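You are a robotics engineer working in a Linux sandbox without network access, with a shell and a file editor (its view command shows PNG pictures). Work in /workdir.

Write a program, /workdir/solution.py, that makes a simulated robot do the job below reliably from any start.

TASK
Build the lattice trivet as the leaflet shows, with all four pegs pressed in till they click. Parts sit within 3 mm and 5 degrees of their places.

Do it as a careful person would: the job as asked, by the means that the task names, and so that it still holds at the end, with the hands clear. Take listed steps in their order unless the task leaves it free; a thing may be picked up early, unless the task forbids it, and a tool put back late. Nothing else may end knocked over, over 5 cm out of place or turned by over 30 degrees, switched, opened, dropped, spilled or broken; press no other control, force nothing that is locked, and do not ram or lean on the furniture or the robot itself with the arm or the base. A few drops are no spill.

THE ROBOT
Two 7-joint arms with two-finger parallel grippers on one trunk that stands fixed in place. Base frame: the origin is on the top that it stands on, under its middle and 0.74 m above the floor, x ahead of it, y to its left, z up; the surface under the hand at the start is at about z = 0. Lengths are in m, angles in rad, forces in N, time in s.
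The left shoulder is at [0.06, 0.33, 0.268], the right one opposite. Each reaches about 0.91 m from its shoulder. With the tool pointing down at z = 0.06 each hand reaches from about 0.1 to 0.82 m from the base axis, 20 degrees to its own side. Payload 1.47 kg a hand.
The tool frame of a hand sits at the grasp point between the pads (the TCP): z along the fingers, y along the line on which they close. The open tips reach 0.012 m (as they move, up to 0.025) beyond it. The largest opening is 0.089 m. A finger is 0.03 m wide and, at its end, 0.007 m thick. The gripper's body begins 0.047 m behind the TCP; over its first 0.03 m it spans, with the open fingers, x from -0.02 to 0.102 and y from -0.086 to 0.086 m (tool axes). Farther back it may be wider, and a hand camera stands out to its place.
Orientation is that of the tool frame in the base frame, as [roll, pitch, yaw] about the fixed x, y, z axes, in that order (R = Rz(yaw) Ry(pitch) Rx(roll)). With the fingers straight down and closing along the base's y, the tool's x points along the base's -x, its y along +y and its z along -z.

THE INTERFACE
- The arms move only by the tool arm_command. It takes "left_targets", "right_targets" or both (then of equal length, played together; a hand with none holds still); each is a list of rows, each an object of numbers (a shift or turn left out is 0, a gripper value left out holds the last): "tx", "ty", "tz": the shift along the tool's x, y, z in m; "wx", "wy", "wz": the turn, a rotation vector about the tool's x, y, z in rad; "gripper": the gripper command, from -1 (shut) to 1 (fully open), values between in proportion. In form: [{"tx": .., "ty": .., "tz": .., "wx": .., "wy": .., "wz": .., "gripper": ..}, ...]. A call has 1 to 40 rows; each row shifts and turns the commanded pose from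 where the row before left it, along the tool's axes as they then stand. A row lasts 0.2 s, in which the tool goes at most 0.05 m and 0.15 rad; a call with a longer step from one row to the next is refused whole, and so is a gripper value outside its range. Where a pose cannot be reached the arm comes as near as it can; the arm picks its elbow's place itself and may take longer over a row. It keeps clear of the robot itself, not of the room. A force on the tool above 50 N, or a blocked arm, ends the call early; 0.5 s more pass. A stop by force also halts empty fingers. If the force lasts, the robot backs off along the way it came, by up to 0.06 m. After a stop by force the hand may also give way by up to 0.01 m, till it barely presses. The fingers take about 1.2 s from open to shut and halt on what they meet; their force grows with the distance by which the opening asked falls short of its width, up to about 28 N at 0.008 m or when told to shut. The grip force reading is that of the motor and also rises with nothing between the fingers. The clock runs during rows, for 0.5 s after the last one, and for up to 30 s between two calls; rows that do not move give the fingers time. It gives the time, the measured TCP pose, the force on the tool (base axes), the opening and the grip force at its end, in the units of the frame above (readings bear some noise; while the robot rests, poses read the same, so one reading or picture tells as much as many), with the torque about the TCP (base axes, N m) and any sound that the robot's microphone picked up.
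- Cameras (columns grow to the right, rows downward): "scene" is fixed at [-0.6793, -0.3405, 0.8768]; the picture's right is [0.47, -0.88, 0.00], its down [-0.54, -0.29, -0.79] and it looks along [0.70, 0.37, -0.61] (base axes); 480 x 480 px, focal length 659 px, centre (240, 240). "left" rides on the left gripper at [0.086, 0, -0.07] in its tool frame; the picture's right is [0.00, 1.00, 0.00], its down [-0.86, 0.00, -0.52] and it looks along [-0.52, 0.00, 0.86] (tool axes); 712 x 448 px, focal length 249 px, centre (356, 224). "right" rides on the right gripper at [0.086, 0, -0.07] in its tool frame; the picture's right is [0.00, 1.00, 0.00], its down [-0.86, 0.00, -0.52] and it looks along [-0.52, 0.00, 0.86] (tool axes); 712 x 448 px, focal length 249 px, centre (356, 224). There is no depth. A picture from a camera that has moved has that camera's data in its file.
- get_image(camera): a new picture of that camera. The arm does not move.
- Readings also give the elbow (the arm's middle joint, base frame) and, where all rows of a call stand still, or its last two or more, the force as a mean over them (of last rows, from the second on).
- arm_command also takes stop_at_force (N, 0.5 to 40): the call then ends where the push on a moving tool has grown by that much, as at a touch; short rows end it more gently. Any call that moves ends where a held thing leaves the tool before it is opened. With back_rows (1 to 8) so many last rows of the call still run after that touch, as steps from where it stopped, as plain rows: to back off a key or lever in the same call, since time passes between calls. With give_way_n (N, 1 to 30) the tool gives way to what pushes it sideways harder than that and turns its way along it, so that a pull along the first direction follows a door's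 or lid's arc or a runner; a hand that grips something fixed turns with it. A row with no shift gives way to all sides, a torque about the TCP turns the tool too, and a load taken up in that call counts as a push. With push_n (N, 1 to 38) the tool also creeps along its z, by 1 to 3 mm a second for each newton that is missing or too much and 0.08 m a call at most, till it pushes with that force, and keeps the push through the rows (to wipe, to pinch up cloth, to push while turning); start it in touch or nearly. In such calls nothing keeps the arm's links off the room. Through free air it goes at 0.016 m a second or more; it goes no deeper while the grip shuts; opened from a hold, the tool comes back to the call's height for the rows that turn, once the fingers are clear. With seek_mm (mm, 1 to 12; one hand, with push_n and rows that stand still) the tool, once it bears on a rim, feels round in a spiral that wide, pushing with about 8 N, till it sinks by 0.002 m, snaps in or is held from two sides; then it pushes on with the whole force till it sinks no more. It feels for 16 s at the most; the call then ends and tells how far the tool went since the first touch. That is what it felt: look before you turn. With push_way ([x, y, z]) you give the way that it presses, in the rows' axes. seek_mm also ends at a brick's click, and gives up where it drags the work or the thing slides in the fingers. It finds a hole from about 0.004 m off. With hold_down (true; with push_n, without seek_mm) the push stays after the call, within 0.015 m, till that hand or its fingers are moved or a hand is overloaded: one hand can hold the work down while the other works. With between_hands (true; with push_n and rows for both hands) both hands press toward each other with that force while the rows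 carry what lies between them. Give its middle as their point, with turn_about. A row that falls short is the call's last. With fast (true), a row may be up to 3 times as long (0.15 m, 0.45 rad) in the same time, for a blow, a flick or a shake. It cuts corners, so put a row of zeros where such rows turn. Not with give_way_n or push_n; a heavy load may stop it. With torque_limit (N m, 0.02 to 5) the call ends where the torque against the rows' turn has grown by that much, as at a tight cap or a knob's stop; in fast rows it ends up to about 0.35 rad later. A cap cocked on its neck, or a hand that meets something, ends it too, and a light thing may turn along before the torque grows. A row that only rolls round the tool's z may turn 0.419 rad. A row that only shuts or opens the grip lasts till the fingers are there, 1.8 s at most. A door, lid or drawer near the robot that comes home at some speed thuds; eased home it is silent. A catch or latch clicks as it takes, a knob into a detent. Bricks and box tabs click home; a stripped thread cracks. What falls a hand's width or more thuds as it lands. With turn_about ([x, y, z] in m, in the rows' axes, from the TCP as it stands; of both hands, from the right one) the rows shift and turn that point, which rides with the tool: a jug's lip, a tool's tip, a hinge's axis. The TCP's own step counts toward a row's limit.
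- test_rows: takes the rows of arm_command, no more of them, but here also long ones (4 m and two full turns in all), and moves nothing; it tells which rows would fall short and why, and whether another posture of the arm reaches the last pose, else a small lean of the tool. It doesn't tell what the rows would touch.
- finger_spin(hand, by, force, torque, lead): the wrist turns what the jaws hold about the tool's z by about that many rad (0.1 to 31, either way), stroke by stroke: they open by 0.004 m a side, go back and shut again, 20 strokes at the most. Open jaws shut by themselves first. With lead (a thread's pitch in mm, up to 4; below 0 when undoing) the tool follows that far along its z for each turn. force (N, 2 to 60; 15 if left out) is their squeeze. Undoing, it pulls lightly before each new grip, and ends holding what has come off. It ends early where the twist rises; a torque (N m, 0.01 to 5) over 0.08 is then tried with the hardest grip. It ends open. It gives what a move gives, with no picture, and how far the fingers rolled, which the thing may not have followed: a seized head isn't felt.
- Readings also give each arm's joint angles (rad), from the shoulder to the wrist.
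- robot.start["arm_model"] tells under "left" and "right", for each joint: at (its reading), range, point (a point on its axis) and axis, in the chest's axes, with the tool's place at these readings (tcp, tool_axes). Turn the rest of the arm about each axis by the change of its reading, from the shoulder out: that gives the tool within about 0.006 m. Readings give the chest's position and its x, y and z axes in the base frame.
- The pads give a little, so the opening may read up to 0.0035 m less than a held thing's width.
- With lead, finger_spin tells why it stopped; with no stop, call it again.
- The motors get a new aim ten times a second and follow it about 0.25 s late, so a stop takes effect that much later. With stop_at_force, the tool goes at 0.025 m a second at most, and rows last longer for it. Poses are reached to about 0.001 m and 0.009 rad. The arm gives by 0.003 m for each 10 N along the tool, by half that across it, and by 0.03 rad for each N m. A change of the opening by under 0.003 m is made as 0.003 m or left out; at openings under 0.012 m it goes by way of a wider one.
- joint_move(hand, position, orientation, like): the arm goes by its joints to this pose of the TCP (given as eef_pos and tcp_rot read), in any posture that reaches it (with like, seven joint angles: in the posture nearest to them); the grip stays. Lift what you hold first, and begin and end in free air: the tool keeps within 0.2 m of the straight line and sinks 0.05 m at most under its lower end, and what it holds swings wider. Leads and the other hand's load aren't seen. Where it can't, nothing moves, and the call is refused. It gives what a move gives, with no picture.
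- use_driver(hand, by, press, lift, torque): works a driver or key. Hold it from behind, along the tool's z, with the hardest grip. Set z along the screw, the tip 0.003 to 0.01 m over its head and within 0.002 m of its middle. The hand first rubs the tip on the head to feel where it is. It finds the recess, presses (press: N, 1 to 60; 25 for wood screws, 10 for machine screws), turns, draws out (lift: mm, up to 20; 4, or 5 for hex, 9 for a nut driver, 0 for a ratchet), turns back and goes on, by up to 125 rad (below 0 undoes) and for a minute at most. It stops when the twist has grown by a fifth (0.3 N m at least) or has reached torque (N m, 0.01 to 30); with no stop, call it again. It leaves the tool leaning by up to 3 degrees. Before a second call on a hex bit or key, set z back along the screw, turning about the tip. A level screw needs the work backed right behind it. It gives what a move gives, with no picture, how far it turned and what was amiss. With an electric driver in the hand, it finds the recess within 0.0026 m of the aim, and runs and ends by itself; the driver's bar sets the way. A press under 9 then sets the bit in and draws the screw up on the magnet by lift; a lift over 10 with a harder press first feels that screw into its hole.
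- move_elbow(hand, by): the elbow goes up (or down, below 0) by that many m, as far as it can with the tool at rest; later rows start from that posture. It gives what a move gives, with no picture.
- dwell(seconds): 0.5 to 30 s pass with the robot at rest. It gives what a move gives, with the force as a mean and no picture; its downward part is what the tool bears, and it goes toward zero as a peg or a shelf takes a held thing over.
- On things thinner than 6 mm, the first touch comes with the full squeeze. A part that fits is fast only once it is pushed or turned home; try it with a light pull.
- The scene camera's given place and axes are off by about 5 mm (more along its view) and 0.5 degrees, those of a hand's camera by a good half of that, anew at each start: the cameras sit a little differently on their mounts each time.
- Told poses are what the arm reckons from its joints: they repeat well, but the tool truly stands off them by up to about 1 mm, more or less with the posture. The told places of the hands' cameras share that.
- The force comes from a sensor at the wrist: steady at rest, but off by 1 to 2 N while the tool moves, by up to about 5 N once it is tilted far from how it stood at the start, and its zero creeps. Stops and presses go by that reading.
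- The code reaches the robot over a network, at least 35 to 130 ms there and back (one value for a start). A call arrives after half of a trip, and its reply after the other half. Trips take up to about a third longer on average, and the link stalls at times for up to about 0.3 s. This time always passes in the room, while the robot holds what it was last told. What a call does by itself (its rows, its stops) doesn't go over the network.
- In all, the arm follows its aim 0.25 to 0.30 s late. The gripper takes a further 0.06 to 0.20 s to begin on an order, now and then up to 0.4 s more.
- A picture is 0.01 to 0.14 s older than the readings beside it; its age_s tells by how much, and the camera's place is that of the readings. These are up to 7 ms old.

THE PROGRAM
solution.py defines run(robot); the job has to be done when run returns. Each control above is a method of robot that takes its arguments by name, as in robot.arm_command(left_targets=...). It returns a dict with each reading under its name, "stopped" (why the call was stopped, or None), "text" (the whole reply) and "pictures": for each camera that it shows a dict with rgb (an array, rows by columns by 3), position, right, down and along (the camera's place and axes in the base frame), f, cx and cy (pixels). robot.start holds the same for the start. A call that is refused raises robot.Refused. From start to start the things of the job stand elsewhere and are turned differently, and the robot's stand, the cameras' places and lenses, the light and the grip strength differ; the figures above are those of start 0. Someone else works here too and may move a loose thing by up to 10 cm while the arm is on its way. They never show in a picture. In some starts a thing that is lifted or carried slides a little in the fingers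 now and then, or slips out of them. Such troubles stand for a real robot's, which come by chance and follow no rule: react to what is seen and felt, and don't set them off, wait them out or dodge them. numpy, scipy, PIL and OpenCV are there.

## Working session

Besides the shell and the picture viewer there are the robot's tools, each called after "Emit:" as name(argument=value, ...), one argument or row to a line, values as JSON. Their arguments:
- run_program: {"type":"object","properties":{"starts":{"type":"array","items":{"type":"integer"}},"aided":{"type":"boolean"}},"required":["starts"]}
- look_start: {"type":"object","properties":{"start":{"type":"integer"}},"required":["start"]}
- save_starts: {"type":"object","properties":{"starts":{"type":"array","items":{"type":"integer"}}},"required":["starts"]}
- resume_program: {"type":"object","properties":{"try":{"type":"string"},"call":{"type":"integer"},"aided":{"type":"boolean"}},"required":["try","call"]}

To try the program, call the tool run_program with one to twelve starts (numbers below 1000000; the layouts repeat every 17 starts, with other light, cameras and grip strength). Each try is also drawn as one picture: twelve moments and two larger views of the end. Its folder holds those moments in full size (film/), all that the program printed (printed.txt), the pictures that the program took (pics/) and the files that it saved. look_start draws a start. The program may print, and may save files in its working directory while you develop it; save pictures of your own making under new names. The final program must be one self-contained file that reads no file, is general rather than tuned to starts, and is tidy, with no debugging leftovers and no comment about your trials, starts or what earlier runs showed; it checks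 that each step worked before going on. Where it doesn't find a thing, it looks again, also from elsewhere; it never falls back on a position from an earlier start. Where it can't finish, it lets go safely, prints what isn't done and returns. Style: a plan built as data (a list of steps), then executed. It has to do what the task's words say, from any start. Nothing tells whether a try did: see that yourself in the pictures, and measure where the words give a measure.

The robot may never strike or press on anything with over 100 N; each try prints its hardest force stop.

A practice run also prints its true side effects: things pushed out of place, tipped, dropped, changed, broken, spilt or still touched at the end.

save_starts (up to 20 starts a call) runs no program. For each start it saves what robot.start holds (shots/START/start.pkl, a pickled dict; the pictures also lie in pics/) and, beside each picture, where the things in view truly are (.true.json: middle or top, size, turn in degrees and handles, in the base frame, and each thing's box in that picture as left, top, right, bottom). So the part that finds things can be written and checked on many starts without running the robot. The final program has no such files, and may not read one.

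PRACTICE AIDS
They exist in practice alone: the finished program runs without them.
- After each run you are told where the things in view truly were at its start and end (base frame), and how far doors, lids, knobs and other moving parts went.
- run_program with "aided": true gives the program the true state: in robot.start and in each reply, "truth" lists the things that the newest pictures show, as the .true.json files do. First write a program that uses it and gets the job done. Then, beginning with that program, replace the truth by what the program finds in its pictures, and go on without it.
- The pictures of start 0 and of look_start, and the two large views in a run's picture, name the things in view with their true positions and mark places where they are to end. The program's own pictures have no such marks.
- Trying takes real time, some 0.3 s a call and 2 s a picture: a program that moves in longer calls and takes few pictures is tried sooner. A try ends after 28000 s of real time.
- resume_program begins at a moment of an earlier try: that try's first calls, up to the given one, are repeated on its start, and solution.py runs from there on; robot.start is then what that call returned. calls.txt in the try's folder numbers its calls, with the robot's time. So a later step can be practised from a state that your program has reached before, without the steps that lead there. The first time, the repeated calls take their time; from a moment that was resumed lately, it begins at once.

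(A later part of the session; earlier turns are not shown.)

```bash
cd /workdir; sed -n 520,1033p src/f_job.py
```

```text
                    arm.drag(end, 5)
                note("sweep", effort, on_top, start[:3, 3] * 1e3, end[:3, 3] * 1e3, arm.pose[:3, 3] * 1e3, arm.force)
                raise Trouble("the part had to be pushed free")

    def reach_part(self, carries, sources):
        """Brings a hand over one of some parts by the easiest carry that it can make; gives that carry."""
        carries = sorted(carries, key=lambda carry: carry.effort)
        note("plan", [(round(c.effort, 1), c.arm.hand[0], round(c.grip[0, 3] * 1e3), round(np.arcsin(c.grip[0, 2]) / DEG), not c.goals) for c in carries[:4]])
        for carry in carries[:40]:
            arm, tool = carry.arm, carry.start @ carry.grip
            self.take_turn(arm)
            if ((not carry.goals or any(arm.reaches(goal @ carry.grip) for goal in carry.goals))
                    and self.approach(arm, tool, self.headway)):
                self.tried.append((arm.hand, tool))
                return carry
            note("cannot", carry.arm.hand)
        for part in sources:
            if part.astray or part.kind != "peg" and not any(self.takes(part)):
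                self.sweep(part)
        raise Trouble("no hand can carry the part")

    def close_on(self, arm, tool, depth, width):
        """Brings the open fingers in by that depth along a part's sides, and shuts them on it."""
        arm.move(tool @ shift(z=-depth - 5 * MM))
        arm.settle()
        if all(arm.feel(tool, force=4.0, step=4 * MM) for _ in range(2)):
            note("met", step_of(inv(tool) @ arm.pose) * 1e3, arm.force)
            self.bumps += 1
            raise Trouble("the fingers met something beside the part")
        arm.grip(0)
        note("grip", arm.gap * 1e3, step_of(inv(tool) @ arm.pose) * 1e3)
        if abs(arm.gap - width) > 3 * MM:
            raise Trouble("the fingers did not close on the part")

    def pick(self, carry):
        """Takes the part and lifts it."""
        arm, source, lift = carry.arm, carry.source, self.headway
        self.loose = [thing for thing in self.loose if thing is not source]
        width = source.shape.size[1]
        roomy = self.finger_room(source, carry.start @ carry.grip, width + JAW_ROOM) > 2 * MM
        arm.grip(width + (JAW_ROOM if roomy else JAW_ROOM / 2))
        share, part = locate_part(source.alike(carry.start), arm.look(), self.built())
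        note("see", part.kind, share, step_of(inv(carry.start) @ part.pose) * 1e3, part.pose[2, 3] * 1e3)
        if share < (0.45 if source.astray else 0.6):
            raise Trouble("the part is not where it was")
        tool = (part.pose if source.astray else upright(part.pose)) @ carry.grip
        arm.move(at_height(tool, arm.aim[2, 3]))
        self.close_on(arm, tool, GRIP_DEPTH[part.kind], width)
        held = inv(arm.pose) @ part.pose
        arm.held, self.bumps = part.at(shift(y=-held[1, 3]) @ held), 0
        arm.move(shift(z=lift) @ arm.aim, step=0.015)
        self.see_held(arm, arm.look())

    def see_held(self, arm, view):
        """Measures how the part lies in the fingers, in which it may have slid."""
        if not arm.holding:
            raise Trouble("the part has slipped out")
        before, others = arm.load(), self.built()
        part = fit(before, [view], FINE, IN_HAND, others)
        slides = [shift(x * MM, 0, z * MM) @ shift(z=0.02) @ spin(1, pitch * DEG) @ shift(z=-0.02)
                  for x in range(-14, 15) for z in range(-8, 7, 2) for pitch in range(-14, 15)]
        slid = scan(before, view, arm.pose @ np.array(slides) @ arm.held.pose, others)
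        slid = fit(slid, [view], FINE, IN_HAND * (2, 1, 3, 1, 3, 1), others)
        if support(slid, view, others)[0] > max(support(part, view, others)[0] + 0.2, 0.88 if part.shape.black else 0.72):
            note("SLID", support(part, view, others))
            part = slid
        note("held", support(part, view, others), step_of(inv(before.pose) @ part.pose) * 1e3, arm.gap * 1e3, spy(part, view))
        arm.held = part.at(inv(arm.pose) @ part.pose)

    def let_go(self, arm):
        arm.grip(arm.gap + 8 * MM)
        arm.held = None

    # ------------------------------------------------------------ setting aside

    def free_spots(self, arm, taken):
        """Poses in which the held part could lie on the table, the best for taking it up again first."""
        rest = arm.held.at(PEG_LYING if arm.held.kind == "peg" else np.eye(4))
        outline = apply(rest.pose, grid_in(rest.shape.bounds * (1, 1, 0), 20 * MM))
        spots = []
        for x, y, yaw in itertools.product(np.arange(0.14, 0.6, 0.03), np.arange(-0.26, 0.55, 0.03),
                                           range(0, 360 if rest.kind == "peg" else 180, 30)):
            spot = flat(x, y, 0, yaw * DEG)
            room = min(box_distance(thing.shape.bounds[None], apply(inv(thing.pose) @ spot, outline)).min()
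                       for thing in [self.frame, *self.loose, *taken])
            if room > 25 * MM and self.room.on_table(apply(spot, outline)):
                spots.append((max(abs(apart(spot, shift(*base)) - 0.42) for base in BASES.values()) - min(room, 0.05), spot @ rest.pose))
        options = []
        for drawback, spot in sorted(spots, key=first)[:30]:
            for hand, grip in ((arm, inv(arm.held.pose)), (self.other(arm), grips(rest)[0][0])):
                drawback += min([cost for cost, _ in self.ways_round(hand, rest.kind, spot, grip)], default=UNSAFE)
            options.append((drawback, spot))
        return [spot for _, spot in sorted(options, key=first)]

    def lower_onto(self, arm, spot):
        """Lowers the held part gently toward a pose; gives by how much it stopped above it."""
        tool = spot @ inv(arm.held.pose)
        arm.move(at_height(arm.aim, max(arm.aim[2, 3], tool[2, 3] + 20 * MM)), step=0.015)
        arm.move(at_height(tool, arm.aim[2, 3]), shift(z=20 * MM) @ tool, step=0.015)
        arm.settle()
        arm.feel(shift(z=-2 * MM) @ tool, force=2.0)
        note("put away", step_of(inv(spot) @ arm.load().pose) * 1e3, arm.force)
        return arm.load().pose[2, 3] - spot[2, 3]

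    def stand_in_block(self, arm, spot):
        """Feels for the hole along the line on which the camera judges a held peg least well, then pushes it in."""
        if all(self.lower_onto(arm, spot @ shift(x * MM)) > 12.5 * MM for x in (0, -2, 2, -4, 4)):
            raise Trouble("the peg does not go into its block")
        if arm.load().pose[2, 3] > spot[2, 3] + 3 * MM:
            arm.push(6)
            note("pushed", step_of(inv(spot) @ arm.load().pose) * 1e3, arm.force)

    def put_away(self, arm, taken=()):
        """Puts the held part on a free spot of the table, or a peg that can be stood up back into its block."""
        into_block = arm.held.kind == "peg" and arm.held.pose[2, 2] < -0.5
        for spot in (self.free_holes() if into_block else self.free_spots(arm, taken))[:8]:
            spot = self.visit(arm, arm.held.kind, spot, inv(arm.held.pose))
            if spot is not None:
                view = arm.look()
                self.see_held(arm, view)
                if into_block:
                    spot = self.see_block(view, arm.load()) @ spot
                    self.stand_in_block(arm, spot)
                else:
                    self.lower_onto(arm, spot)
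                self.loose.append(arm.held.at(spot))
                self.let_go(arm)
                return arm.rise(self.headway)
        raise Trouble("there is no free spot for the part")

    def see_block(self, view, load):
        """Measures the block anew; gives the move by which it and its pegs turned out to be off."""
        block = next(thing for thing in self.loose if thing.kind == "block")
        pegs = [peg for peg in self.loose if peg.kind == "peg" and not peg.astray]
        share, seen = locate(block, view, [load, *pegs, *self.built()])
        move = upright(seen.pose) @ inv(upright(block.pose))
        note("block", share, step_of(inv(block.pose) @ seen.pose) * 1e3)
        if share < 0.5:
            raise Trouble("the block is not where it was")
        for thing in [block, *pegs]:
            thing.pose = move @ thing.pose
        return move

    def meetings(self, giver):
        """Ways to pass the held bar on a quarter turn nearer to upright: the giver's pose, the turn and the taker's grip."""
        taker, held, options = self.other(giver), giver.held, []
        holds_at = apply(inv(held.pose), np.array([0, 0, tip_reach(giver.gap)]))[0]
        for quarters in [quarters for quarters in (1, -1) if held.rolled(quarters).shape.roll != 2]:
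            turned = held.rolled(quarters)
            ends = [way @ grip for grip, _ in grips(turned)[:5] for way in same_poses(held.kind, np.eye(4))]
            ends = sorted([grip for grip in ends if abs(grip[0, 3] - holds_at) > 56 * MM], key=lambda grip: abs(grip[0, 3]))[:2]
            for x, y, yaw in itertools.product((0.28, 0.36, 0.44), np.arange(-0.2, 0.21, 0.05), range(0, 360, 20)):
                bar = flat(x, y, self.headway + 30 * MM, yaw * DEG) @ spin(0, quarters * np.pi / 4)
                meeting = bar @ inv(held.pose)
                crossed = (meeting @ turned.pose)[1, 2] * BASES[taker.hand][1] < 0.1
                if crossed or self.room.from_leaflet(apply(bar, held.shape.points)).min() < 0.03:
                    continue
                cost, posture = self.room.stance(giver.hand, meeting)
                for grip in ends if cost < UNSAFE else ():
                    start = meeting @ turned.pose @ grip @ shift(z=-STAND_OFF)
                    effort = cost + self.room.stance(taker.hand, start, other=giver.balls(posture))[0]
                    options.append((effort + 5 * max(0, 0.2 - apart(bar, self.frame.pose)), meeting, quarters, grip))
        note("meet", [round(float(o[0]), 1) for o in sorted(options, key=first)[:8]])
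        return [option[1:] for option in sorted(options, key=first)[:8]]

    def hand_over(self, giver):
        """Passes the held bar to the other hand, which takes it by its other two long faces."""
        taker = self.other(giver)
        for meeting, quarters, grip in self.meetings(giver):
            tool = meeting @ giver.held.rolled(quarters).pose @ grip
            if self.travel(giver, meeting) and self.travel(taker, tool @ shift(z=-STAND_OFF)) and taker.can(tool):
                break
            self.park(taker)
        else:
            raise Trouble("the hands cannot meet")
        try:
            self.see_held(giver, giver.look())
            bar = giver.load().rolled(quarters)
            taker.grip(bar.shape.size[1] + 2 * JAW_ROOM)
            taker.look()
            self.close_on(taker, bar.pose @ grip, 15 * MM, bar.shape.size[1])
            taker.held, giver.held, self.working = bar.at(inv(taker.pose) @ bar.pose), None, taker
        finally:
            idle = self.other(self.working)
            idle.grip(36 * MM)
            idle.move(idle.aim @ shift(z=-0.07), step=0.015)
            self.park(idle)
        self.see_held(taker, taker.look())

    def relay(self, taken=()):
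        """Turns the held part upright and puts it where it can be taken up well."""
        while self.working.held.shape.roll:
            self.hand_over(self.working)
        self.put_away(self.working, taken)

    def set_aside(self, part, taken=()):
        self.pick(self.reach_part(self.takes(part), [part]))
        self.relay(taken)

    def clear_up(self):
        """Brings the parts that have fallen back into order, the uppermost first."""
        for _ in range(6):
            strays = [part for part in self.loose if part.astray]
            if not strays:
                return
            self.set_aside(max(strays, key=lambda part: part.top))
        raise Trouble("a fallen part cannot be stood up")

    # ------------------------------------------------------------ placing

    def line_up(self, arm, slot, offset):
        """Brings the held part to an offset from its slot by sight; gives the last picture."""
        for again in (False, True):
            view = arm.look()
            self.see_held(arm, view)
            self.see_frame(view, [arm.load()])
            if not is_true_grip(arm.held):
                raise Trouble("the part has turned in the fingers")
            tool = self.frame.pose @ slot @ offset @ inv(arm.held.pose)
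            arm.move(*[at_height(tool, max(arm.aim[2, 3], tool[2, 3]))] * (not again), tool, step=0.015)
        return view

    def lower_slat(self, arm, slot):
        """Dips the near end into its pocket and slides it to the pocket's back, so that the far end clears."""
        dark = arm.held.kind == "dark"
        rim, back = (TOP - FLOOR, -1) if dark else (LOW_WALL - FLOOR, -0.5)
        self.line_up(arm, slot, shift(z=TOP - FLOOR + 5 * MM))
        seat, end = self.frame.pose @ slot, shift(arm.held.shape.bounds[0, 0])

        def tool(along, depth, tilt=0, swing=0):
            dipped = shift(along * MM, 0, rim - depth * MM) @ spin(2, swing * DEG) @ spin(1, -tilt * DEG)
            return seat @ end @ dipped @ inv(arm.held.pose @ end)

        def borne():
            arm.settle()
            note("borne", arm.force - free, step_of(inv(seat) @ arm.load().pose) * 1e3)
            return arm.force[2] - free[2] > 1.1

        arm.move(tool(1, -2.5, 4), step=0.015)
        arm.settle()
        free = arm.force
        touched = any(arm.feel(goal, force=8) for goal in (tool(1, 2.5, 4), tool(back, 2.5, 4), tool(back, 3)))
        if dark:
            for swing in (0.5, -0.5, 0.9, -0.9):
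                if touched or not borne():
                    break
                touched = arm.feel(tool(-1.5, 3, 0, swing), force=8)
            if touched or borne():
                return False
        for along in (-0.3,) if dark else (-0.3, -1, 0.4, -1.7, 1.1):
            if along != -0.3:
                arm.move(tool(along, -1))
                arm.settle()
            arm.feel(tool(along, 18.5 if dark else 4), force=8)
            height = (inv(seat) @ arm.load().pose)[2, 3]
            note("entered", touched, height * 1e3, arm.force)
            if height < (4 if dark else 8.7) * MM:
                return True
        return False

    def lower_keeper(self, arm, slot):
        """Comes down just outside the high walls' ends, then moves in against them."""
        outward = np.sign(slot[1, 3] * slot[1, 1])
        self.line_up(arm, slot, shift(0, outward * 1.5 * MM, 15 * MM))
        seat = self.frame.pose @ slot
        arm.settle()
        low = shift(z=seat[2, 3] + 11 * MM - arm.tips) @ at_height(arm.aim, arm.pose[2, 3])
        arm.feel(low, shift(*-outward * 1.7 * MM * seat[:3, 1]) @ low, force=4)
        note("entered", arm.force, step_of(inv(seat) @ arm.load().pose) * 1e3)
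        return (inv(seat) @ arm.load().pose)[2, 3] < 9 * MM

    def see_hole(self, view, slot, peg):
        """The middle of the keeper's hole over a peg's slot. A keeper that does not show it has to be looked for."""
        place = KEEPERS[int(slot[1, 3] > 0)]
        contrast, hole = locate_hole(self.frame.pose @ shift(*slot[:2, 3], TOP), view, 13 * MM, [peg])
        swings = [hole.pose @ spin(2, yaw * DEG) @ shift(-slot[0, 3], 0, LOW_WALL - TOP) for yaw in np.arange(-8, 8.1, 0.25)]
        others = [*self.built(but=place), peg]
        keeper = scan(Thing("keeper", self.frame.pose @ place.pose), view, np.array(swings), others)
        keeper = fit(keeper, [view], FINE[1:], LEVEL / 3, others)
        note("hole", contrast, step_of(inv(self.frame.pose @ shift(*slot[:2, 3])) @ hole.pose) * 1e3, support(hole, view, [peg]), presence(keeper, view, others))
        if contrast < 0.7 or support(hole, view, [peg])[0] + presence(keeper, view, others) < 1.15:
            del self.filled[place]
            self.done.discard(place.name)
            raise Trouble("the keeper's hole is not to be seen")
        return hole.pose[:3, 3]

    def lower_peg(self, arm, slot):
        """Goes into the keeper's hole, draws that over the frame's, and pushes on till the peg is stuck."""
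        view = self.line_up(arm, slot, shift(z=TOP - FLOOR + 15 * MM))
        seat = self.frame.pose @ slot
        mouth, grip = pose_of(self.see_hole(view, slot, arm.load()), seat[:3, :3]), inv(arm.held.pose)
        arm.move(mouth @ shift(z=3 * MM) @ grip, step=0.015)
        arm.settle()
        arm.feel(mouth @ shift(z=-6 * MM) @ grip, force=4)
        note("entered", arm.force, step_of(inv(seat) @ arm.load().pose) * 1e3)
        if arm.load().pose[2, 3] > mouth[2, 3] - 2.5 * MM:
            return False
        if apart(arm.load().pose, seat) > 0.8 * MM:
            arm.feel(at_height(seat @ grip, arm.aim[2, 3]), force=5)
        for force, seek in ((8, False), (11, False), (14, False), (14, True)):
            arm.push(force, seek)
            note("pushed", force, seek, arm.force, step_of(inv(seat) @ arm.load().pose) * 1e3, arm.text[-200:] * seek)
            if arm.load().pose[2, 3] < seat[2, 3] + 8 * MM:
                break
        return arm.holding and self.peg_is_in(arm)

    def peg_is_in(self, arm):
        """Whether the held peg is so deep in a hole that it would lift the frame."""
        offs = [(inv(self.frame.pose @ place.pose) @ arm.load().pose)[:3, 3] for place in PLACES if place.kind == "peg"]
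        return arm.held.kind == "peg" and any(np.hypot(x, y) < 5 * MM and z < 17.5 * MM for x, y, z in offs)

    def put_in(self, place):
        """Fetches a part, by way of a free spot where need be, and leaves it in its place."""
        lower = {"keeper": self.lower_keeper, "peg": self.lower_peg}.get(place.kind, self.lower_slat)
        for _ in range(5):
            sources = [part for part in self.loose if part.kind == place.kind]
            carry = self.reach_part(self.carries(place.kind, sources, self.frame.pose @ place.pose), sources)
            self.pick(carry)
            arm = self.working
            for _ in range(2 if carry.goals and not arm.held.shape.roll else 0):
                goal = self.visit(arm, place.kind, self.frame.pose @ place.pose, inv(arm.held.pose))
                if goal is None:
                    break
                self.tried.append((arm.hand, goal @ carry.grip))
                if lower(arm, inv(self.frame.pose) @ goal):
                    self.filled[place] = place.pose @ shift(z=10 * MM * (place.kind == "peg"))
                    self.tried = []
                    self.let_go(arm)
                    return arm.rise(self.headway + 5 * MM - arm.tips)
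                arm.move(shift(z=self.headway - arm.load().pose[2, 3]) @ arm.aim, step=0.015)
            self.relay()
        raise Trouble("the part does not go in")

    def hover_over(self, place):
        """Brings an empty hand over a place; gives the arm."""
        pose, arm = self.frame.pose @ place.pose, self.working
        if apart(pose, arm.pose) > 40 * MM or arm.pose[2, 2] > -0.99:
            grip = shift(z=tip_reach(0) + 5 * MM) @ DOWN
            ways = [(self.ways_round(hand, place.kind, pose, grip), hand) for hand in (arm, self.other(arm))]
            ways = sorted([(way[0][0] + (hand is not arm), hand) for way, hand in ways if way], key=first)
            if all(self.visit(hand, place.kind, pose @ shift(z=20 * MM), grip, 20 * MM) is None for _, hand in ways):
                raise Trouble("no hand can reach the part")
        return self.working

    def look_down(self, arm):
        """Measures the frame from close above; gives the picture."""
        arm.move(at_height(arm.aim, self.headway + 35 * MM))
        arm.grip(22 * MM)
        view = arm.look()
        self.see_frame(view)
        return view

    def poise(self, arm, place, above):
        """Brings the shut fingertips over the middle of a place; gives the height of the part's top when it is home."""
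        x, y, top = apply(self.frame.pose @ place.pose, SHAPES[place.kind].size * (0, 0, 1))
        arm.grip(0)
        arm.move(tool_pose(x, y, top + above + tip_reach(0), yaw_of(arm.aim @ DOWN)))
        arm.settle()
        return top

    def square_up(self, place):
        """Pushes those ends of a keeper that stand out from the frame back in with the shut fingertips."""
        pose, outward = self.filled[place], np.sign(place.pose[1, 3])
        pose = pose @ spin(2, np.pi * (pose[0, 0] < 0))
        for end in (-65 * MM, 65 * MM):
            beside = shift(end, outward * 15.5 * MM, 4 * MM + tip_reach(0))
            start, goal = upright(pose @ shift(y=outward * 5 * MM) @ beside), place.pose @ beside
            if outward * (start - goal)[1, 3] > 9 * MM:
                arm, grip = self.reach_wall([(arm, start) for arm in self.arms.values()])
                self.look_down(arm)
                arm.grip(0)
                path = [upright(self.frame.pose @ spot @ inv(start) @ grip) for spot in (start, goal)]
                arm.move(shift(z=20 * MM) @ path[0])
                arm.settle()
                met = arm.feel(*path, force=4, swing=DEG)
                note("square", met, step_of(inv(path[1]) @ arm.pose) * 1e3, arm.force)
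                arm.move(at_height(path[0], arm.aim[2, 3]), shift(z=self.headway) @ path[0])

    def lay(self, place):
        """Puts a bar in and presses its middle down with the shut fingertips, whose height then tells how it sits."""
        if place not in self.filled:
            self.put_in(place)
        elif place.kind == "keeper":
            self.square_up(place)
        arm = self.hover_over(place)
        top = self.poise(arm, place, 20 * MM)
        for force in (6, 14):
            arm.feel(shift(z=top - 10 * MM - arm.tips) @ arm.aim, force=force)
            note("press", force, (arm.tips - top) * 1e3, arm.force)
            if arm.tips - top < 1.2 * MM:
                break
        pose = self.see_in_place(place, [self.look_down(arm)]) if abs(arm.tips - top) < 2 * MM else None
        if pose is None:
            del self.filled[place]
            raise Trouble("the part does not sit in its place")
        self.filled[place] = pose

    def start_peg(self, place):
        if place not in self.filled:
            self.put_in(place)

    def press_peg(self, place):
        """Pushes the peg with the shut fingertips, harder and harder, till it clicks; their height tells if it is home."""
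        self.start_peg(place)
        arm = self.hover_over(place)
        self.look_down(arm)
        top = self.poise(arm, place, 18 * MM)
        for force in (8, 13, 17, 21, 25, 29, 33, 38, 38):
            arm.push(force)
            note("press", force, (arm.tips - top) * 1e3, arm.force)
            self.clicked |= {place} if "snap" in arm.text else set()
            if arm.tips - top < (1.5 * MM if place in self.clicked else -4 * MM):
                break
        if arm.tips - top < -2 * MM:
            del self.filled[place]
            raise Trouble("the peg is not in its place")
        if arm.tips - top > 2 * MM:
            raise Trouble("the peg does not go home")
        arm.move(at_height(arm.aim, self.headway + 35 * MM))

    def stand_back(self):
        self.park(self.working)

    # ------------------------------------------------------------ after trouble

    def back_off(self):
        """Lifts the working hand clear of the table."""
        arm = self.working
        if arm.held and arm.holding and self.peg_is_in(arm) or not arm.held and arm.gap > 3 * MM and arm.tips < TOP:
            self.let_go(arm)
        arm.held = arm.held if arm.holding else None
        arm.play([at_height(arm.aim, max(arm.aim[2, 3], 0.12))], 0.015, 0.14)
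        arm.settle()
        arm.aim = arm.pose

    def recover(self):
        """Puts down what is held, and looks anew at whatever may have changed."""
        arm = self.working
        spot = apply(arm.pose, np.array([0, 0, tip_reach(arm.gap)]))
        self.back_off()
        self.done.discard("clear up")
        self.done -= {name for name, action, _ in PLAN if action is Job.make_room and any(p not in self.filled for p in SLATS)}
        if arm.held:
            self.refind_frame([arm.look()], [arm.load()])
            self.put_away(arm)
        arm.grip(22 * MM)
        if "find the parts" in self.done:
            self.survey(spot)
        else:
            self.views = []
            self.find_frame()

    def set_down(self):
        """Lowers what is still held onto whatever lies below."""
        arm = self.working
        if arm.held:
            arm.feel(shift(z=-arm.load().pose[2, 3]) @ arm.aim, step=4 * MM)
            self.let_go(arm)
            arm.rise(0.08)

    def give_up(self):
        for action in (self.back_off, lambda: self.working.held and self.put_away(self.working), self.set_down, self.stand_back):
            with contextlib.suppress(Trouble):
                action()


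SLATS = [*[Place(f"lay dark slat {i + 1}", "dark", flat(0, y * MM, FLOOR, 0)) for i, y in enumerate(LANES)],
         *[Place(f"lay pale slat {i + 1}", "pale", flat(x * MM, 0, FLOOR, np.pi / 2)) for i, x in enumerate(LANES)]]
KEEPERS = [Place(f"lay keeper {i + 1}", "keeper", flat(0, y * MM, LOW_WALL, 0)) for i, y in enumerate((-HOLE, HOLE))]
PEGS = [Place(f"press in peg {i + 1}", "peg", flat(x * MM, y * MM, FLOOR, 0))
        for i, (y, x) in enumerate(itertools.product((-HOLE, HOLE), repeat=2))]
PLACES = SLATS + KEEPERS + PEGS
# All pegs are started before one is pressed, since its click jolts a loose keeper out of line.
PLAN = [
    ("ready the hands", Job.ready_hands, ()),
    ("find the frame", Job.find_frame, ()),
    *[(f"calibrate the {hand} hand", Job.calibrate, (hand,)) for hand in HANDS],
    ("find the parts", Job.find_parts, ()),
    ("clear up", Job.clear_up, ()),
    ("make room for the slats", Job.make_room, ()),
    *[(place.name, Job.lay, (place,)) for place in SLATS[:-1]],
    ("make room for the pegs", Job.make_room, ()),
    *[(place.name, Job.lay, (place,)) for place in SLATS[-1:] + KEEPERS],
    *[(f"start peg {i + 1}", Job.start_peg, (place,)) for i, place in enumerate(PEGS)],
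    *[(place.name, Job.press_peg, (place,)) for place in PEGS],
    ("check the trivet", Job.check_places, ()),
    ("stand back", Job.stand_back, ()),
]
MOST_TROUBLES, MOST_ALIKE = 8, 4


def run(robot):
    job, troubles, lost = Job(robot), {name: [] for name, _, _ in PLAN}, False
    dev_start(job)
    while steps := [step for step in PLAN if step[0] not in job.done]:
        name, action, arguments = steps[0]
        try:
            if lost:
                job.recover()
                lost = False
                continue
            dev_step(job, name)
            action(job, *arguments)
            job.done.add(name)
            troubles[name].clear()
        except Trouble as trouble:
            note("TROUBLE", trouble)
            print(f"{name}: {trouble}")
            troubles[name].append(str(trouble))
            lost = True
            if len(troubles[name]) >= MOST_TROUBLES or troubles[name].count(str(trouble)) >= MOST_ALIKE:
                job.give_up()
                print("Not done:", ", ".join(step[0] for step in PLAN if step[0] not in job.done))
                return
```

```bash
cd /workdir; cat src/z_dev.py; cat dev/x10.py; cat dev/ld.py; cat dev/ed.py
```

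```text
# ---- development only
import pickle, time, traceback, resource
np.set_printoptions(precision=2, suppress=True, linewidth=200, legacy='1.25')
_LOG, _VIEWS, _FITS = [], [], {}
def note(*a):
    open('log.txt', 'a').write(f"[{len(_VIEWS)}|{_CALLS[0]}] " + " ".join(f"{x:.4g}" if isinstance(x, float) else str(tuple(round(v, 2) for v in x)) if isinstance(x, tuple) else str(x) for x in a) + "\n")
_CALLS = [0]
class _Spy:
    def __init__(s, r): s._r = r; s.truth = None
    def __getattr__(s, k):
        f = getattr(s._r, k)
        if k in ('start', 'Refused'): return f
        def g(**kw):
            _CALLS[0] += 1
            r = f(**kw)
            if k == 'get_image': s.pic = r['pictures'][kw['camera']]; s.truth = r.get('truth')
            elif k != 'test_rows':
                x = {a: b for a, b in r.items() if not a.startswith(('left', 'right', 'chest', 'stop')) and a not in ('time', 'stopped', 'text', 'pictures', 'truth')}
                if x or (r.get('stopped') and 'stop_at_force' not in kw): note('   !', k, (r.get('stopped') or '')[:110], x or '')
            elif 'every row is in reach' not in r['text'] and 'another posture' not in r['text']: note('   test', r['text'][-170:])
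            return r
        return g
_NAMES = dict(dark='dark slat', pale='pale slat', keeper='keeper bar', peg='black peg', frame='trivet frame')
def spy(part, view):
    truth = _VIEWS[view.n]['truth']
    if not truth: return ''
    c = apply(part.pose, part.shape.bounds.mean(0))
    ts = [t for t in truth if t.get('name') == _NAMES[part.kind]]
    if not ts: return 'T?'
    t = min(ts, key=lambda t: np.linalg.norm(np.array(t['centre']) - c))
    return f"T{np.round(part.pose[:3, :3].T @ (np.array(t['centre']) - c) * 1e3, 0)} tilt {t.get('tilt')}"
_look, _fit, _run = Arm.look, fit, run
def _l(s):
    v = _look(s); v.n = len(_VIEWS)
    pic = dict(s.robot.pic); pic['rgb'] = cv2.imencode('.png', pic['rgb'])[1]
    pickle.dump(dict(pic=pic, truth=s.robot.truth, tool=s.pose, gap=s.gap, hand=s.hand, mount=s.mount), open('views2.pkl', 'ab'))
    _VIEWS.append(dict(truth=s.robot.truth)); return v
Arm.look = _l
def fit(thing, views, *a, **k):
    t = _fit(thing, views, *a, **k)
    for v in views: _FITS.setdefault(v.n, {})[t.kind] = (thing.pose, t.pose)
    return t
RESUME = None
_STATES = {}
def _dump(job):
    T = lambda t: t and (t.kind, t.pose, t.shape.roll)
    return dict(arms={h: (a.aim, a.mount, T(a.held)) for h, a in job.arms.items()}, bounds=job.room.bounds, leaflet=T(job.room.leaflet), frame=T(job.frame),
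                working=job.working and job.working.hand, loose=[T(t) for t in job.loose], filled={p.name: q for p, q in job.filled.items()}, done=set(job.done), clicked={p.name for p in job.clicked}, call=_CALLS[0])
def dev_start(job):
    if RESUME:
        d = pickle.load(open(RESUME[0], 'rb'))[RESUME[1]]; T = lambda t: t and Thing(t[0], t[1], ROLLED[t[0]][t[2]] if t[2:] and t[2] else None); _CALLS[0] += d['call']
        for h, a in job.arms.items(): a.aim, a.mount, a.held = d['arms'][h][0], d['arms'][h][1], T(d['arms'][h][2])
        job.room.bounds, job.room.leaflet, job.frame, job.working = d['bounds'], T(d['leaflet']), T(d['frame']), job.arms[d['working']]
        job.loose, job.filled, job.done = [T(t) for t in d['loose']], {p: d['filled'][p.name] for p in PLACES if p.name in d['filled']}, d['done']
        job.clicked = {p for p in PLACES if p.name in d.get('clicked', ())}
        if RESUME[1].startswith('recover'): job.recover()
STOP = None
_lay = Job.lay
def _lay2(job, place):
    if getattr(job, 'lay_off', 0): job.lay_off = False; return
    _lay(job, place)
PLAN[:] = [(n, _lay2 if a is _lay else a, x) for n, a, x in PLAN]
def _save():
    pickle.dump(_FITS, open('fits.pkl', 'wb')); pickle.dump(_STATES, open('states.pkl', 'wb'))
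def dev_step(job, name):
    if name == STOP: raise SystemError('stop')
    if CHAOS == 'swing' and name == 'lay keeper 1' and name not in _STATES:
        for k, a in zip(KEEPERS, (-4.5, 6)):
            p = Place('x', 'keeper', k.pose @ shift(-.086) @ spin(2, a * DEG) @ shift(.086)); job.put_in(p); del job.filled[p]
            job.filled[k] = k.pose; job.done.add(k.name)
        _STATES[name] = _dump(job); job.lay_off = True
    name += str(sum(k.startswith('clear up') for k in _STATES)) * (name == 'clear up')
    note("STEP", name); _STATES.setdefault(name, _dump(job)); _save()
_recover = Job.recover
def _rec(job):
    name = f"recover{sum(k.startswith('recover') for k in _STATES)}"; note("STEP", name); _STATES[name] = _dump(job); _save(); _recover(job)
Job.recover = _rec
CHAOS = None
_pick = Job.pick
_RNG = []
def _chaos_pick(job, carry):
    _pick(job, carry)
    if not CHAOS or CHAOS == 'swing' or carry.source.astray: return
    if isinstance(CHAOS, tuple):
        arm, n = carry.arm, sum(k in job.filled for k in KEEPERS)
        if carry.source.kind != 'keeper' or n in _RNG or not carry.goals: return
        _RNG.append(n); angle, gap = CHAOS[n]
        for angle in (angle, angle + 180, angle + 90, angle + 270):
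            spot = job.frame.pose @ spin(2, angle * DEG) @ shift(0.005, (95 + 8.6 + gap) * MM, (23 if angle % 180 else 13) * MM)
            spot = job.visit(arm, 'keeper', spot, inv(arm.held.pose))
            if spot is not None: break
        arm.move(spot @ inv(arm.held.pose))
        note("CHAOS", arm.load().middle * 1e3); arm.grip(arm.gap + 0.006); arm.rise(0.05); arm.grip(0)
        raise Trouble("chaos")
    if not _RNG: _RNG.append(np.random.default_rng(int(abs(job.frame.pose[0, 3]) * 1e7)))
    rng, arm = _RNG[0], carry.arm
    if isinstance(CHAOS, list):
        if CHAOS[0] is None or CHAOS[0][0] != carry.source.kind: return
        _, u, roll, side = CHAOS.pop(0); CHAOS.append(None)
    else:
        if rng.random() > CHAOS.get(carry.source.kind, 0) or not carry.goals: return
        u, roll, side = rng.uniform(0, 1.1), rng.uniform(-30, 30), rng.normal() * 0.01
    goal = carry.goals[0] if carry.goals else job.frame.pose
    way = [carry.start @ twist(step_of(inv(carry.start) @ goal) * min(u, 1))][0] @ shift(0, side)
    way = upright(at_height(way, 0))
    if job.travel(arm, way @ inv(arm.held.pose), job.headway + 0.004):
        arm.move(arm.aim @ shift(z=0.025) @ spin(0, roll * DEG) @ shift(z=-0.025))
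    note("CHAOS", carry.source.kind, u, roll, arm.load().middle * 1e3)
    arm.grip(arm.gap + 0.012); arm.grip(0)
    raise Trouble("chaos")
Job.pick = _chaos_pick
def run(robot):
    t0 = time.time()
    try: _run(_Spy(robot))
    except Exception: note(traceback.format_exc()); print(traceback.format_exc()[-300:])
    _save()
    print('real', round(time.time() - t0), 'views', len(_VIEWS), 'MB', resource.getrusage(0).ru_maxrss // 1024, 'cpu', round(time.process_time()))
from ld import *
R=Run('043'); job=R.job('clear up4'); k=[p for p in job.loose if p.kind=='keeper'][0]
print((inv(job.frame.pose)@k.pose)[:3,3]*1e3, k.astray, k.pose[2,2], [(t.kind,(t.middle*1e3).round()) for t in job.loose])
for g,_ in grips(k)[:5]:
    print(round(g[0,3]*1e3), round(job.finger_room(k,k.pose@g,.0212)*1e3,1), [[round(float(job.room.stance(h,a@g,job.headway)[0]),1) for a in same_poses('keeper',k.pose)] for h in HANDS], round(job.body_room(k.pose@g)*1e3))
for e,t,a,b in sorted(job.sweeps(k),key=first)[:12]:
    print(t,round(float(e),1),(a[:3,3]*1e3).round(),(b[:3,3]*1e3).round(),[[round(float(max(job.room.stance(h,x@spin(2,an),job.headway)[0] for x in (a,b))),1) for an in (0,np.pi)] for h in HANDS])
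print(UNSAFE)
import sys,glob; sys.path.insert(0,'/workdir/dev')
for _f in sorted(glob.glob('/workdir/src/[a-y]_*.py')): exec(compile(open(_f).read(),_f,'exec'))
from data import *
import time,os
np.set_printoptions(precision=2,suppress=True,linewidth=170)
def mkview(d):
    h=d['hand']; r=d['read']
    return View(d['pic'],pose_of(r[h+'_eef_pos'],Rotation.from_euler('xyz',r[h+'_tcp_rot']).as_matrix()),r[h+'_finger_gap'])
def draw(view,things=(),k=1,mask=False,gain=1.3,others=True):
    im=np.clip(view.rgb*gain,0,255).astype(np.uint8)
    if mask: im[~view.clear]=im[~view.clear]//2+np.array([0,0,110],np.uint8)
    im=cv2.resize(im,None,fx=k,fy=k,interpolation=cv2.INTER_CUBIC)
    for t in things:
        _,px,_=view.edges(t,[o for o in things if o is not t] if others else [])
        for u,v in np.rint((px+0.5)*k-0.5).astype(int): im[v,u]=(0,255,0)
    return im[::-1,::-1]
def mont(ims,n=2,path='/workdir/dev/z.png'):
    ims=[np.dstack([i]*3) if i.ndim==2 else i for i in ims]
    while len(ims)%n: ims.append(ims[0]*0)
    cv2.imwrite(path,np.vstack([np.hstack(ims[i:i+n]) for i in range(0,len(ims),n)])[...,::-1])
VERB=[True]
def note(*a):
    if VERB[0]: print(*a)
spy=lambda *a:""
class Run:
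    def __init__(s,d):
        d=sorted(glob.glob(f'/workdir/runs/{d}*'))[0]; s.dir=d
        if os.path.exists(d+'/views.pkl'): s.V,s.F=pickle.load(open(d+'/views.pkl','rb')); return
        s.F=pickle.load(open(d+'/fits.pkl','rb')); s.V=[]; f=open(d+'/views2.pkl','rb')
        while f.peek(1): s.V.append(pickle.load(f))
    def job(s,name,call=None):
        d=pickle.load(open(s.dir+'/states.pkl','rb'))[name]; T=lambda t: t and Thing(t[0],t[1],ROLLED[t[0]][t[2]] if t[2:] and t[2] else None)
        job=Job.__new__(Job); job.arms={}; job.room=Room(); job.views=[]; job.tried=[]; job.bumps=0
        for h in HANDS:
            a=job.arms[h]=Arm.__new__(Arm); a.hand=h; a.aim=a.pose=d['arms'][h][0]; a.mount=d['arms'][h][1]; a.held=T(d['arms'][h][2]); a.gap=.02
            a.joints=job.room.stance(h,a.aim)[1]
        job.room.bounds,job.room.leaflet,job.frame,job.working=d['bounds'],T(d['leaflet']),T(d['frame']),job.arms[d['working']]
        job.loose,job.filled,job.done=[T(t) for t in d['loose']],{p:d['filled'][p.name] for p in PLACES if p.name in d['filled']},d['done']
        return job
    def view(s,i):
        d=s.V[i]; pic=dict(d['pic'])
        if pic['rgb'].ndim<3: pic['rgb']=cv2.imdecode(pic['rgb'],1)
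        return View(pic,d['hand'],d['tool'],d['gap'],d['mount'])
    def things(s,i,k=1): return [Thing(a,b[k]) for a,b in s.F.get(i,{}).items()]
def sub(path,*pairs):
    p='/workdir/src/'+path; s=open(p).read()
    for a,b in zip(pairs[::2],pairs[1::2]):
        assert s.count(a)==1,(path,a,s.count(a)); s=s.replace(a,b)
    open(p,'w').write(s)
def span(path,a,b,new):
    p='/workdir/src/'+path; s=open(p).read(); i=s.index(a); j=s.index(b,i+1) if b else len(s)
    open(p,'w').write(s[:i]+new+s[j:])
```

```bash
cd /workdir; cat src/a_geometry.py | sed -n 1,240p; cat src/e_arm.py
```

```text
"""Builds the lattice trivet: dark slats, pale slats, keeper bars, then four pegs pressed home."""
import contextlib
import functools
import itertools
import operator
from dataclasses import dataclass, replace

import cv2
import numpy as np
from scipy.optimize import least_squares
from scipy.spatial.transform import Rotation

MM = 1e-3
DEG = np.pi / 180
HANDS = ("left", "right")
inv = np.linalg.inv
first = operator.itemgetter(0)


# ---------------------------------------------------------------- poses (4 x 4 matrices)

def pose_of(place=(0, 0, 0), axes=np.eye(3)):
    pose = np.eye(4)
    pose[:3, :3], pose[:3, 3] = axes, place
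    return pose


def turn(axis, angle):
    """Rotation matrices about x (0), y (1) or z (2), for one angle or an array of them."""
    angle = np.asarray(angle, float)
    i, j = (axis + 1) % 3, (axis + 2) % 3
    axes = np.zeros(angle.shape + (3, 3))
    axes[..., axis, axis] = 1
    axes[..., i, i] = axes[..., j, j] = np.cos(angle)
    axes[..., j, i], axes[..., i, j] = np.sin(angle), -np.sin(angle)
    return axes


def shift(x=0.0, y=0.0, z=0.0):
    return pose_of((x, y, z))


def spin(axis, angle):
    return pose_of(axes=turn(axis, angle))


def flat(x, y, z, yaw):
    return pose_of((x, y, z), turn(2, yaw))


def twist(step):
    return pose_of(step[:3], Rotation.from_rotvec(step[3:]).as_matrix())


def step_of(pose):
    return np.r_[pose[:3, 3], Rotation.from_matrix(pose[:3, :3]).as_rotvec()]


def apply(pose, points):
    return points @ pose[:3, :3].T + pose[:3, 3]


def wrap(angle):
    return (angle + np.pi) % (2 * np.pi) - np.pi


def yaw_of(pose):
    return np.arctan2(pose[1, 0], pose[0, 0])


def at_height(pose, z):
    return shift(z=z - pose[2, 3]) @ pose


def upright(pose):
    """The pose with its z axis set plumb."""
    return flat(*pose[:3, 3], yaw_of(pose)) @ (np.eye(4) if pose[2, 2] > 0 else spin(0, np.pi))


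def apart(one, other):
    return np.linalg.norm(one[:2, 3] - other[:2, 3])


DOWN = pose_of(axes=np.diag([-1.0, 1.0, -1.0]))


def tool_pose(x, y, z, yaw, tilt=0.0):
    """Fingers down, the hand camera facing yaw; a tilt makes it look more steeply down."""
    return flat(x, y, z, yaw) @ spin(1, tilt) @ DOWN


# ---------------------------------------------------------------- shapes

def box(x0, x1, y0, y1, z0, z1):
    """A box from its bounds in mm, as its lowest and highest corner in m."""
    return np.sort([[x0, y0, z0], [x1, y1, z1]], axis=0) * MM


def corners(bounds):
    return np.array(list(itertools.product(*bounds.T)))


def grid_in(bounds, spacing):
    ticks = [np.linspace(a, b, int(np.ceil((b - a) / spacing)) + 1) for a, b in bounds.T]
    return np.array(list(itertools.product(*ticks)))


def box_distance(boxes, points):
    """Distance of each point from the nearest box, below zero inside."""
    out = np.abs(points[:, None] - boxes.mean(1)) - (boxes[:, 1] - boxes[:, 0]) / 2
    return (np.linalg.norm(np.maximum(out, 0), axis=2) + np.minimum(out.max(2), 0)).min(1)


def behind(boxes, eye, points):
    """Which points the boxes hide from the eye."""
    ray = points - eye
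    ray = np.where(np.abs(ray) < 1e-9, 1e-9, ray)[:, None]
    one, two = (boxes[:, 0] + 0.1 * MM - eye) / ray, (boxes[:, 1] - 0.1 * MM - eye) / ray
    enter, leave = np.minimum(one, two).max(2), np.maximum(one, two).min(2)
    return ((enter < leave) & (enter < 1) & (leave > 0)).any(1)


class Shape:
    """A union of boxes, with samples of its outer edges and of the rims (x, y, z, radius) of its holes."""
    black = False

    def __init__(self, boxes, rims=(), spacing=2 * MM, roll=0):
        self.boxes, self.roll = np.array(boxes), roll
        self.bounds = np.array([self.boxes[:, 0].min(0), self.boxes[:, 1].max(0)])
        self.size = self.bounds[1] - self.bounds[0]
        points, tangents, unit = [], [], np.eye(3)
        for bounds, a, i, j in itertools.product(self.boxes, range(3), (0, 1), (0, 1)):
            u, v = (a + 1) % 3, (a + 2) % 3
            count = max(1, int((bounds[1, a] - bounds[0, a]) / spacing))
            line = np.interp(np.arange(count) + 0.5, (0, count), bounds[:, a])[:, None] * unit[a]
            line += bounds[i, u] * unit[u] + bounds[j, v] * unit[v]
            filled = sum(box_distance(self.boxes, line + (s * unit[u] + t * unit[v]) * 0.1 * MM) < 0
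                         for s in (-1, 1) for t in (-1, 1))
            points.append(line[filled == 1])
            tangents.append(np.tile(unit[a], (len(points[-1]), 1)))
        ring = turn(2, np.arange(20) * np.pi / 10)
        for *middle, radius in rims:
            points.append((middle + radius * ring[:, :, 0]) * MM)
            tangents.append(ring[:, :, 1])
        self.points, self.tangents = np.vstack(points), np.vstack(tangents)

    def edges(self, eye):
        seen = ~behind(self.boxes, eye, self.points)
        return self.points[seen], self.tangents[seen]

    def hulls(self):
        return [corners(bounds) for bounds in self.boxes]

    def rolled(self, roll):
        """The shape as it lies after so many quarter turns about its length."""
        move = shift(z=self.size[2 - roll % 2] / 2) @ spin(0, roll * np.pi / 2) @ shift(z=-self.size[2] / 2)
        return Shape([np.sort(apply(move, bounds), axis=0) for bounds in self.boxes], roll=roll) if roll else self

    def balls(self, pose):
        """A row of balls (x, y, z, radius) that stands for the shape at a pose."""
        radius, along = self.size[1:].min() / 2, self.size.argmax()
        ends = np.tile(self.bounds.mean(0), (2, 1))
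        ends[:, 2] = radius
        ends[:, along] = self.bounds[:, along] + (radius, -radius)
        return np.c_[apply(pose, np.linspace(*ends, 6)), [radius] * 6]


class Turned(Shape):
    """A black thing whose outline is a stack of cylinders (radius, bottom, top in mm) about the z axis."""
    black = True

    def __init__(self, drums, height):
        super().__init__([box(-0.7 * r, 0.7 * r, -0.7 * r, 0.7 * r, low, high) for r, low, high in drums])
        self.drums = np.array(drums) * MM
        widest = max(drums)[0]
        self.bounds = box(-widest, widest, -widest, widest, 0, height)
        self.size = self.bounds[1] - self.bounds[0]
        self.points, self.tangents = self.edges(np.array([1.0, 0, 0.5]))

    def hulls(self):
        ring = turn(2, np.arange(24) * np.pi / 12)[:, :, 0]
        return [np.vstack([r * ring + (0, 0, z) for z in (low, high)]) for r, low, high in self.drums]

    def edges(self, eye):
        facing = np.arctan2(eye[1], eye[0])
        points, tangents = [], []
        for r, low, high in self.drums:
            ring = turn(2, facing + np.arange(32) * np.pi / 16)
            for z in (low, high):
                points.append(r * ring[:, :, 0] + (0, 0, z))
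                tangents.append(ring[:, :, 1])
            for side in np.array([-1, 1]) * np.arccos(min(1.0, r / np.hypot(*eye[:2]))):
                heights = np.arange(low + 0.5 * MM, high, MM)[:, None]
                points.append(r * turn(2, facing + side)[:, 0] + heights * (0, 0, 1))
                tangents.append(np.tile([0.0, 0, 1], (len(heights), 1)))
        points, tangents = np.vstack(points), np.vstack(tangents)
        ray = (eye - points) / np.linalg.norm(eye - points, axis=1, keepdims=True)
        way = points[:, None] + np.geomspace(0.5 * MM, 30 * MM, 20)[:, None] * ray[:, None]
        seen = np.ones(len(points), bool)
        for r, low, high in self.drums - (0.03 * MM, 0, 0):
            seen &= ~((np.hypot(way[..., 0], way[..., 1]) < r) & (way[..., 2] > low) & (way[..., 2] < high)).any(1)
        return points[seen], tangents[seen]


def teeth(half_length):
    """The spans (mm) that the four notches leave along a slat or a wall."""
    return np.r_[-half_length, (LANES[:, None] + (-4.9, 4.9)).ravel(), half_length].reshape(-1, 2)


def frame_boxes():
    for s in (-1, 1):
        yield from (box(77 * s, 95 * s, -95, 95, 0, 6), box(-95, 95, 77 * s, 95 * s, 0, 6),
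                    box(87 * s, 95 * s, -77, 77, 0, 26), box(-95, 95, 87 * s, 95 * s, 0, 16))
        for a, b in teeth(77):
            yield from (box(77 * s, 95 * s, a, b, 0, 26), box(a, b, 77 * s, 95 * s, 0, 16))
        for t in (-1, 1):
            yield box(77 * s, 95 * s, 77 * t, 95 * t, 0, 16)


# The kit, in mm. Each shape's origin is the middle of its underside, its x runs along it.
# The frame's high walls stand at its x ends.
LANES = np.array([-48, -16, 16, 48])
HOLE = 86
LEAN = 63 * DEG
FLOOR, LOW_WALL, TOP = 6 * MM, 16 * MM, 26 * MM
PEG_HEAD, PEG_IN_BLOCK = 24.5 * MM, 4 * MM
PEG_LYING = shift(z=2.6 * MM) @ spin(1, 77 * DEG)
BLOCK_HOLES = (-75, -25, 25, 75)
FRAME_HOLES = [(x, y, 16, 4) for x in (-HOLE, HOLE) for y in (-HOLE, HOLE)]
SHAPES = {
    "frame": Shape(list(frame_boxes()), FRAME_HOLES, 3 * MM),
    "dark": Shape([box(-86.6, 86.6, -4.5, 4.5, 0, 10)] + [box(a, b, -4.5, 4.5, 0, 20) for a, b in teeth(86.6)]),
    "pale": Shape([box(-76.6, 76.6, -4.5, 4.5, 10, 20)] + [box(a, b, -4.5, 4.5, 0, 10) for a, b in teeth(86.6)]),
    "keeper": Shape([box(-95, 95, -8.6, 8.6, 0, 10)], [(x, 0, 10, 4) for x in (-HOLE, HOLE)]),
    "peg": Turned([(3.15, 2, 20), (7.6, 20, 28.5)], 30),
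    "hole": Turned([(4, 0, 0)], 0),
    "block": Shape([box(-100, 100, -16, 16, 0, 18)], [(x, 0, 18, 4) for x in BLOCK_HOLES]),
    "leaflet": Shape([box(-230, 230, 0, 300, -40, 0)], spacing=20 * MM),
}
ROLLED = {kind: [SHAPES[kind].rolled(roll) for roll in range(count)] for kind, count in (("dark", 4), ("pale", 4), ("keeper", 2))}


# ---------------------------------------------------------------- driving an arm

HIGH = 0.36
PLAY = np.repeat([0.9 * MM, 0.4 * DEG], 3)


class Trouble(Exception):
    """A step did not go as planned."""


def between(poses, step, swing):
    """Poses along the straight legs from each pose to the next, without the first."""
    out = []
    for one, two in zip(poses, poses[1:]):
        leg = step_of(inv(one) @ two)
        count = max(1, int(np.ceil(max(np.linalg.norm(leg[:3]) / step, np.linalg.norm(leg[3:]) / swing) - 1e-3)))
        out += [one @ twist(leg * (i + 1) / count) for i in range(count)]
    return out


class Arm:
    """One arm. Rows are steps from the commanded pose, so that pose (the aim) is kept track of."""

    def __init__(self, robot, hand):
        self.robot, self.hand = robot, hand
        self.read(robot.start)
        self.aim, self.held, self.still = self.pose, None, True
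        picture = (robot.start.get("pictures") or {}).get(hand) or robot.get_image(camera=hand)["pictures"][hand]
        axes = Rotation.from_matrix(np.column_stack([picture[axis] for axis in ("right", "down", "along")]))
        self.mount = inv(self.pose) @ pose_of(picture["position"], axes.as_matrix())

    def read(self, reply):
        turned = Rotation.from_euler("xyz", reply[self.hand + "_tcp_rot"]).as_matrix()
        self.pose = pose_of(reply[self.hand + "_eef_pos"], turned)
        self.joints = np.array(reply[self.hand + "_joint angles"])
        self.gap = reply[self.hand + "_finger_gap"]
        self.force = np.array(reply[self.hand + "_wrist_force"])
        self.stopped, self.text, self.still = reply.get("stopped"), reply.get("text", ""), False

    @property
    def tips(self):
        """The height of the fingertips."""
        return apply(self.pose, np.array([0, 0, tip_reach(self.gap)]))[2]

    @property
    def holding(self):
        return bool(self.held) and self.gap > self.held.shape.size[1] - 4 * MM

    @property
    def riding(self):
        return np.vstack([GRIPPER, self.held.shape.balls(self.held.pose)]) if self.held else GRIPPER

    def load(self):
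        """The held part in the base frame."""
        return self.held.at(self.pose @ self.held.pose)

    def rows(self, path):
        steps = [step_of(inv(one) @ two) for one, two in zip([self.aim] + path, path)]
        return [dict(zip(("tx", "ty", "tz", "wx", "wy", "wz"), map(float, step))) for step in steps]

    def send(self, rows, **options):
        try:
            self.read(self.robot.arm_command(**{self.hand + "_targets": rows}, **options))
        except self.robot.Refused as refusal:
            raise Trouble(f"the {self.hand} arm refused: {refusal}")

    def settle(self):
        if not self.still:
            self.read(self.robot.dwell(seconds=0.5))
            self.still = True

    def legs(self, poses):
        """The aim and the poses, without repeats."""
        poses = [self.aim, *poses]
        return poses[:1] + [two for one, two in zip(poses, poses[1:]) if not np.allclose(one, two, atol=2e-5)]

    def can(self, *poses):
        """Whether the arm can follow these poses by rows from its present posture."""
        rows = self.rows(between(self.legs(poses), 0.02, 0.14))
        return not rows or "every row is in reach" in self.test(rows)

    def reaches(self, pose):
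        """Whether the arm can get to a pose in any posture."""
        answer = self.test(self.rows([pose]))
        return "every row is in reach" in answer or "another posture of the arm reaches" in answer

    def test(self, rows):
        return self.robot.test_rows(**{self.hand + "_targets": rows})["text"]

    def play(self, poses, step, swing, **options):
        """Runs through the poses; False where it stopped at a touch that was asked for."""
        path = between(self.legs(poses), step, swing)
        for first in range(0, len(path), 40):
            part = path[first:first + 40]
            self.send(self.rows(part), **options)
            if self.stopped and "row's line" not in self.stopped:
                self.aim = self.pose
                raise Trouble(f"the {self.hand} arm {self.stopped}")
            if self.stopped:
                fine = between([self.aim] + part, 0.2 * MM if step < 0.01 else 2 * MM, 0.002)
                self.aim = min(fine, key=lambda pose: np.linalg.norm(step_of(inv(pose) @ self.pose) / PLAY))
                return False
            self.aim = part[-1]
        return True

    def move(self, *poses, step=0.04):
        """Goes through the poses in free air and ends on the last one."""
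        for _ in range(3):
            self.play(poses, step, 0.14)
            if (np.abs(step_of(inv(self.aim) @ self.pose)) > PLAY).any():
                self.settle()
            off = step_of(inv(self.aim) @ self.pose)
            excess = off - off.clip(-PLAY, PLAY)
            if not excess.any():
                return
            self.aim = self.aim @ twist(off if (np.abs(off) > 3 * PLAY).any() else excess)
            poses = poses[-1:]
        if (np.abs(off) > 3 * PLAY).any():
            raise Trouble(f"the {self.hand} arm fell short")

    def feel(self, *poses, force=3.0, step=2 * MM, swing=0.4 * DEG):
        """Goes slowly through the poses; True where it touched something on the way."""
        return not self.play(poses, step, swing, stop_at_force=force)

    def push(self, force, seek=False):
        """Presses straight down for a second, giving way to the sides or feeling round for a hole."""
        manner = {"seek_mm": 4} if seek else {"give_way_n": 1}
        self.send([{"tz": 0.0}] * 5, push_n=force, push_way=(-self.pose[2, :3]).tolist(), **manner)
        self.aim = self.pose

    def drag(self, goal, force):
        """Goes level to above a pose while pressing down."""
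        path = between([self.aim, at_height(goal, self.aim[2, 3])], 4 * MM, DEG)
        self.send([{"tz": 0.0}] * 4 + self.rows(path), push_n=force, push_way=(-self.pose[2, :3]).tolist())
        self.aim = self.pose

    def rise(self, height):
        self.move(shift(z=height) @ self.aim)

    def grip(self, gap):
        self.send([{"gripper": float(np.clip(gap / 0.0444 - 1, -1, 1))}])

    def jump(self, pose, like):
        """Goes by the joints to a pose in free air; False where the robot refuses."""
        turned = Rotation.from_matrix(pose[:3, :3]).as_euler("xyz")
        try:
            self.read(self.robot.joint_move(hand=self.hand, position=pose[:3, 3].tolist(),
                                            orientation=turned.tolist(), like=like.tolist()))
        except self.robot.Refused as refusal:
            note("refused", str(refusal)[:200])
            return False
        self.aim = self.pose if self.stopped else pose
        note("jump", self.hand, pose[:3, 3], like, np.abs(self.joints - like).max())
        if self.stopped:
            raise Trouble(f"the {self.hand} arm {self.stopped}")
        return True

    def balls(self, joints=None):
        centres, radii = balls(self.hand, (self.joints if joints is None else joints)[None], self.riding)
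        return centres[0], radii

    def look(self):
        self.settle()
        picture = self.robot.get_image(camera=self.hand)["pictures"][self.hand]
        return View(picture, self.hand, self.pose, self.gap, self.mount)
```

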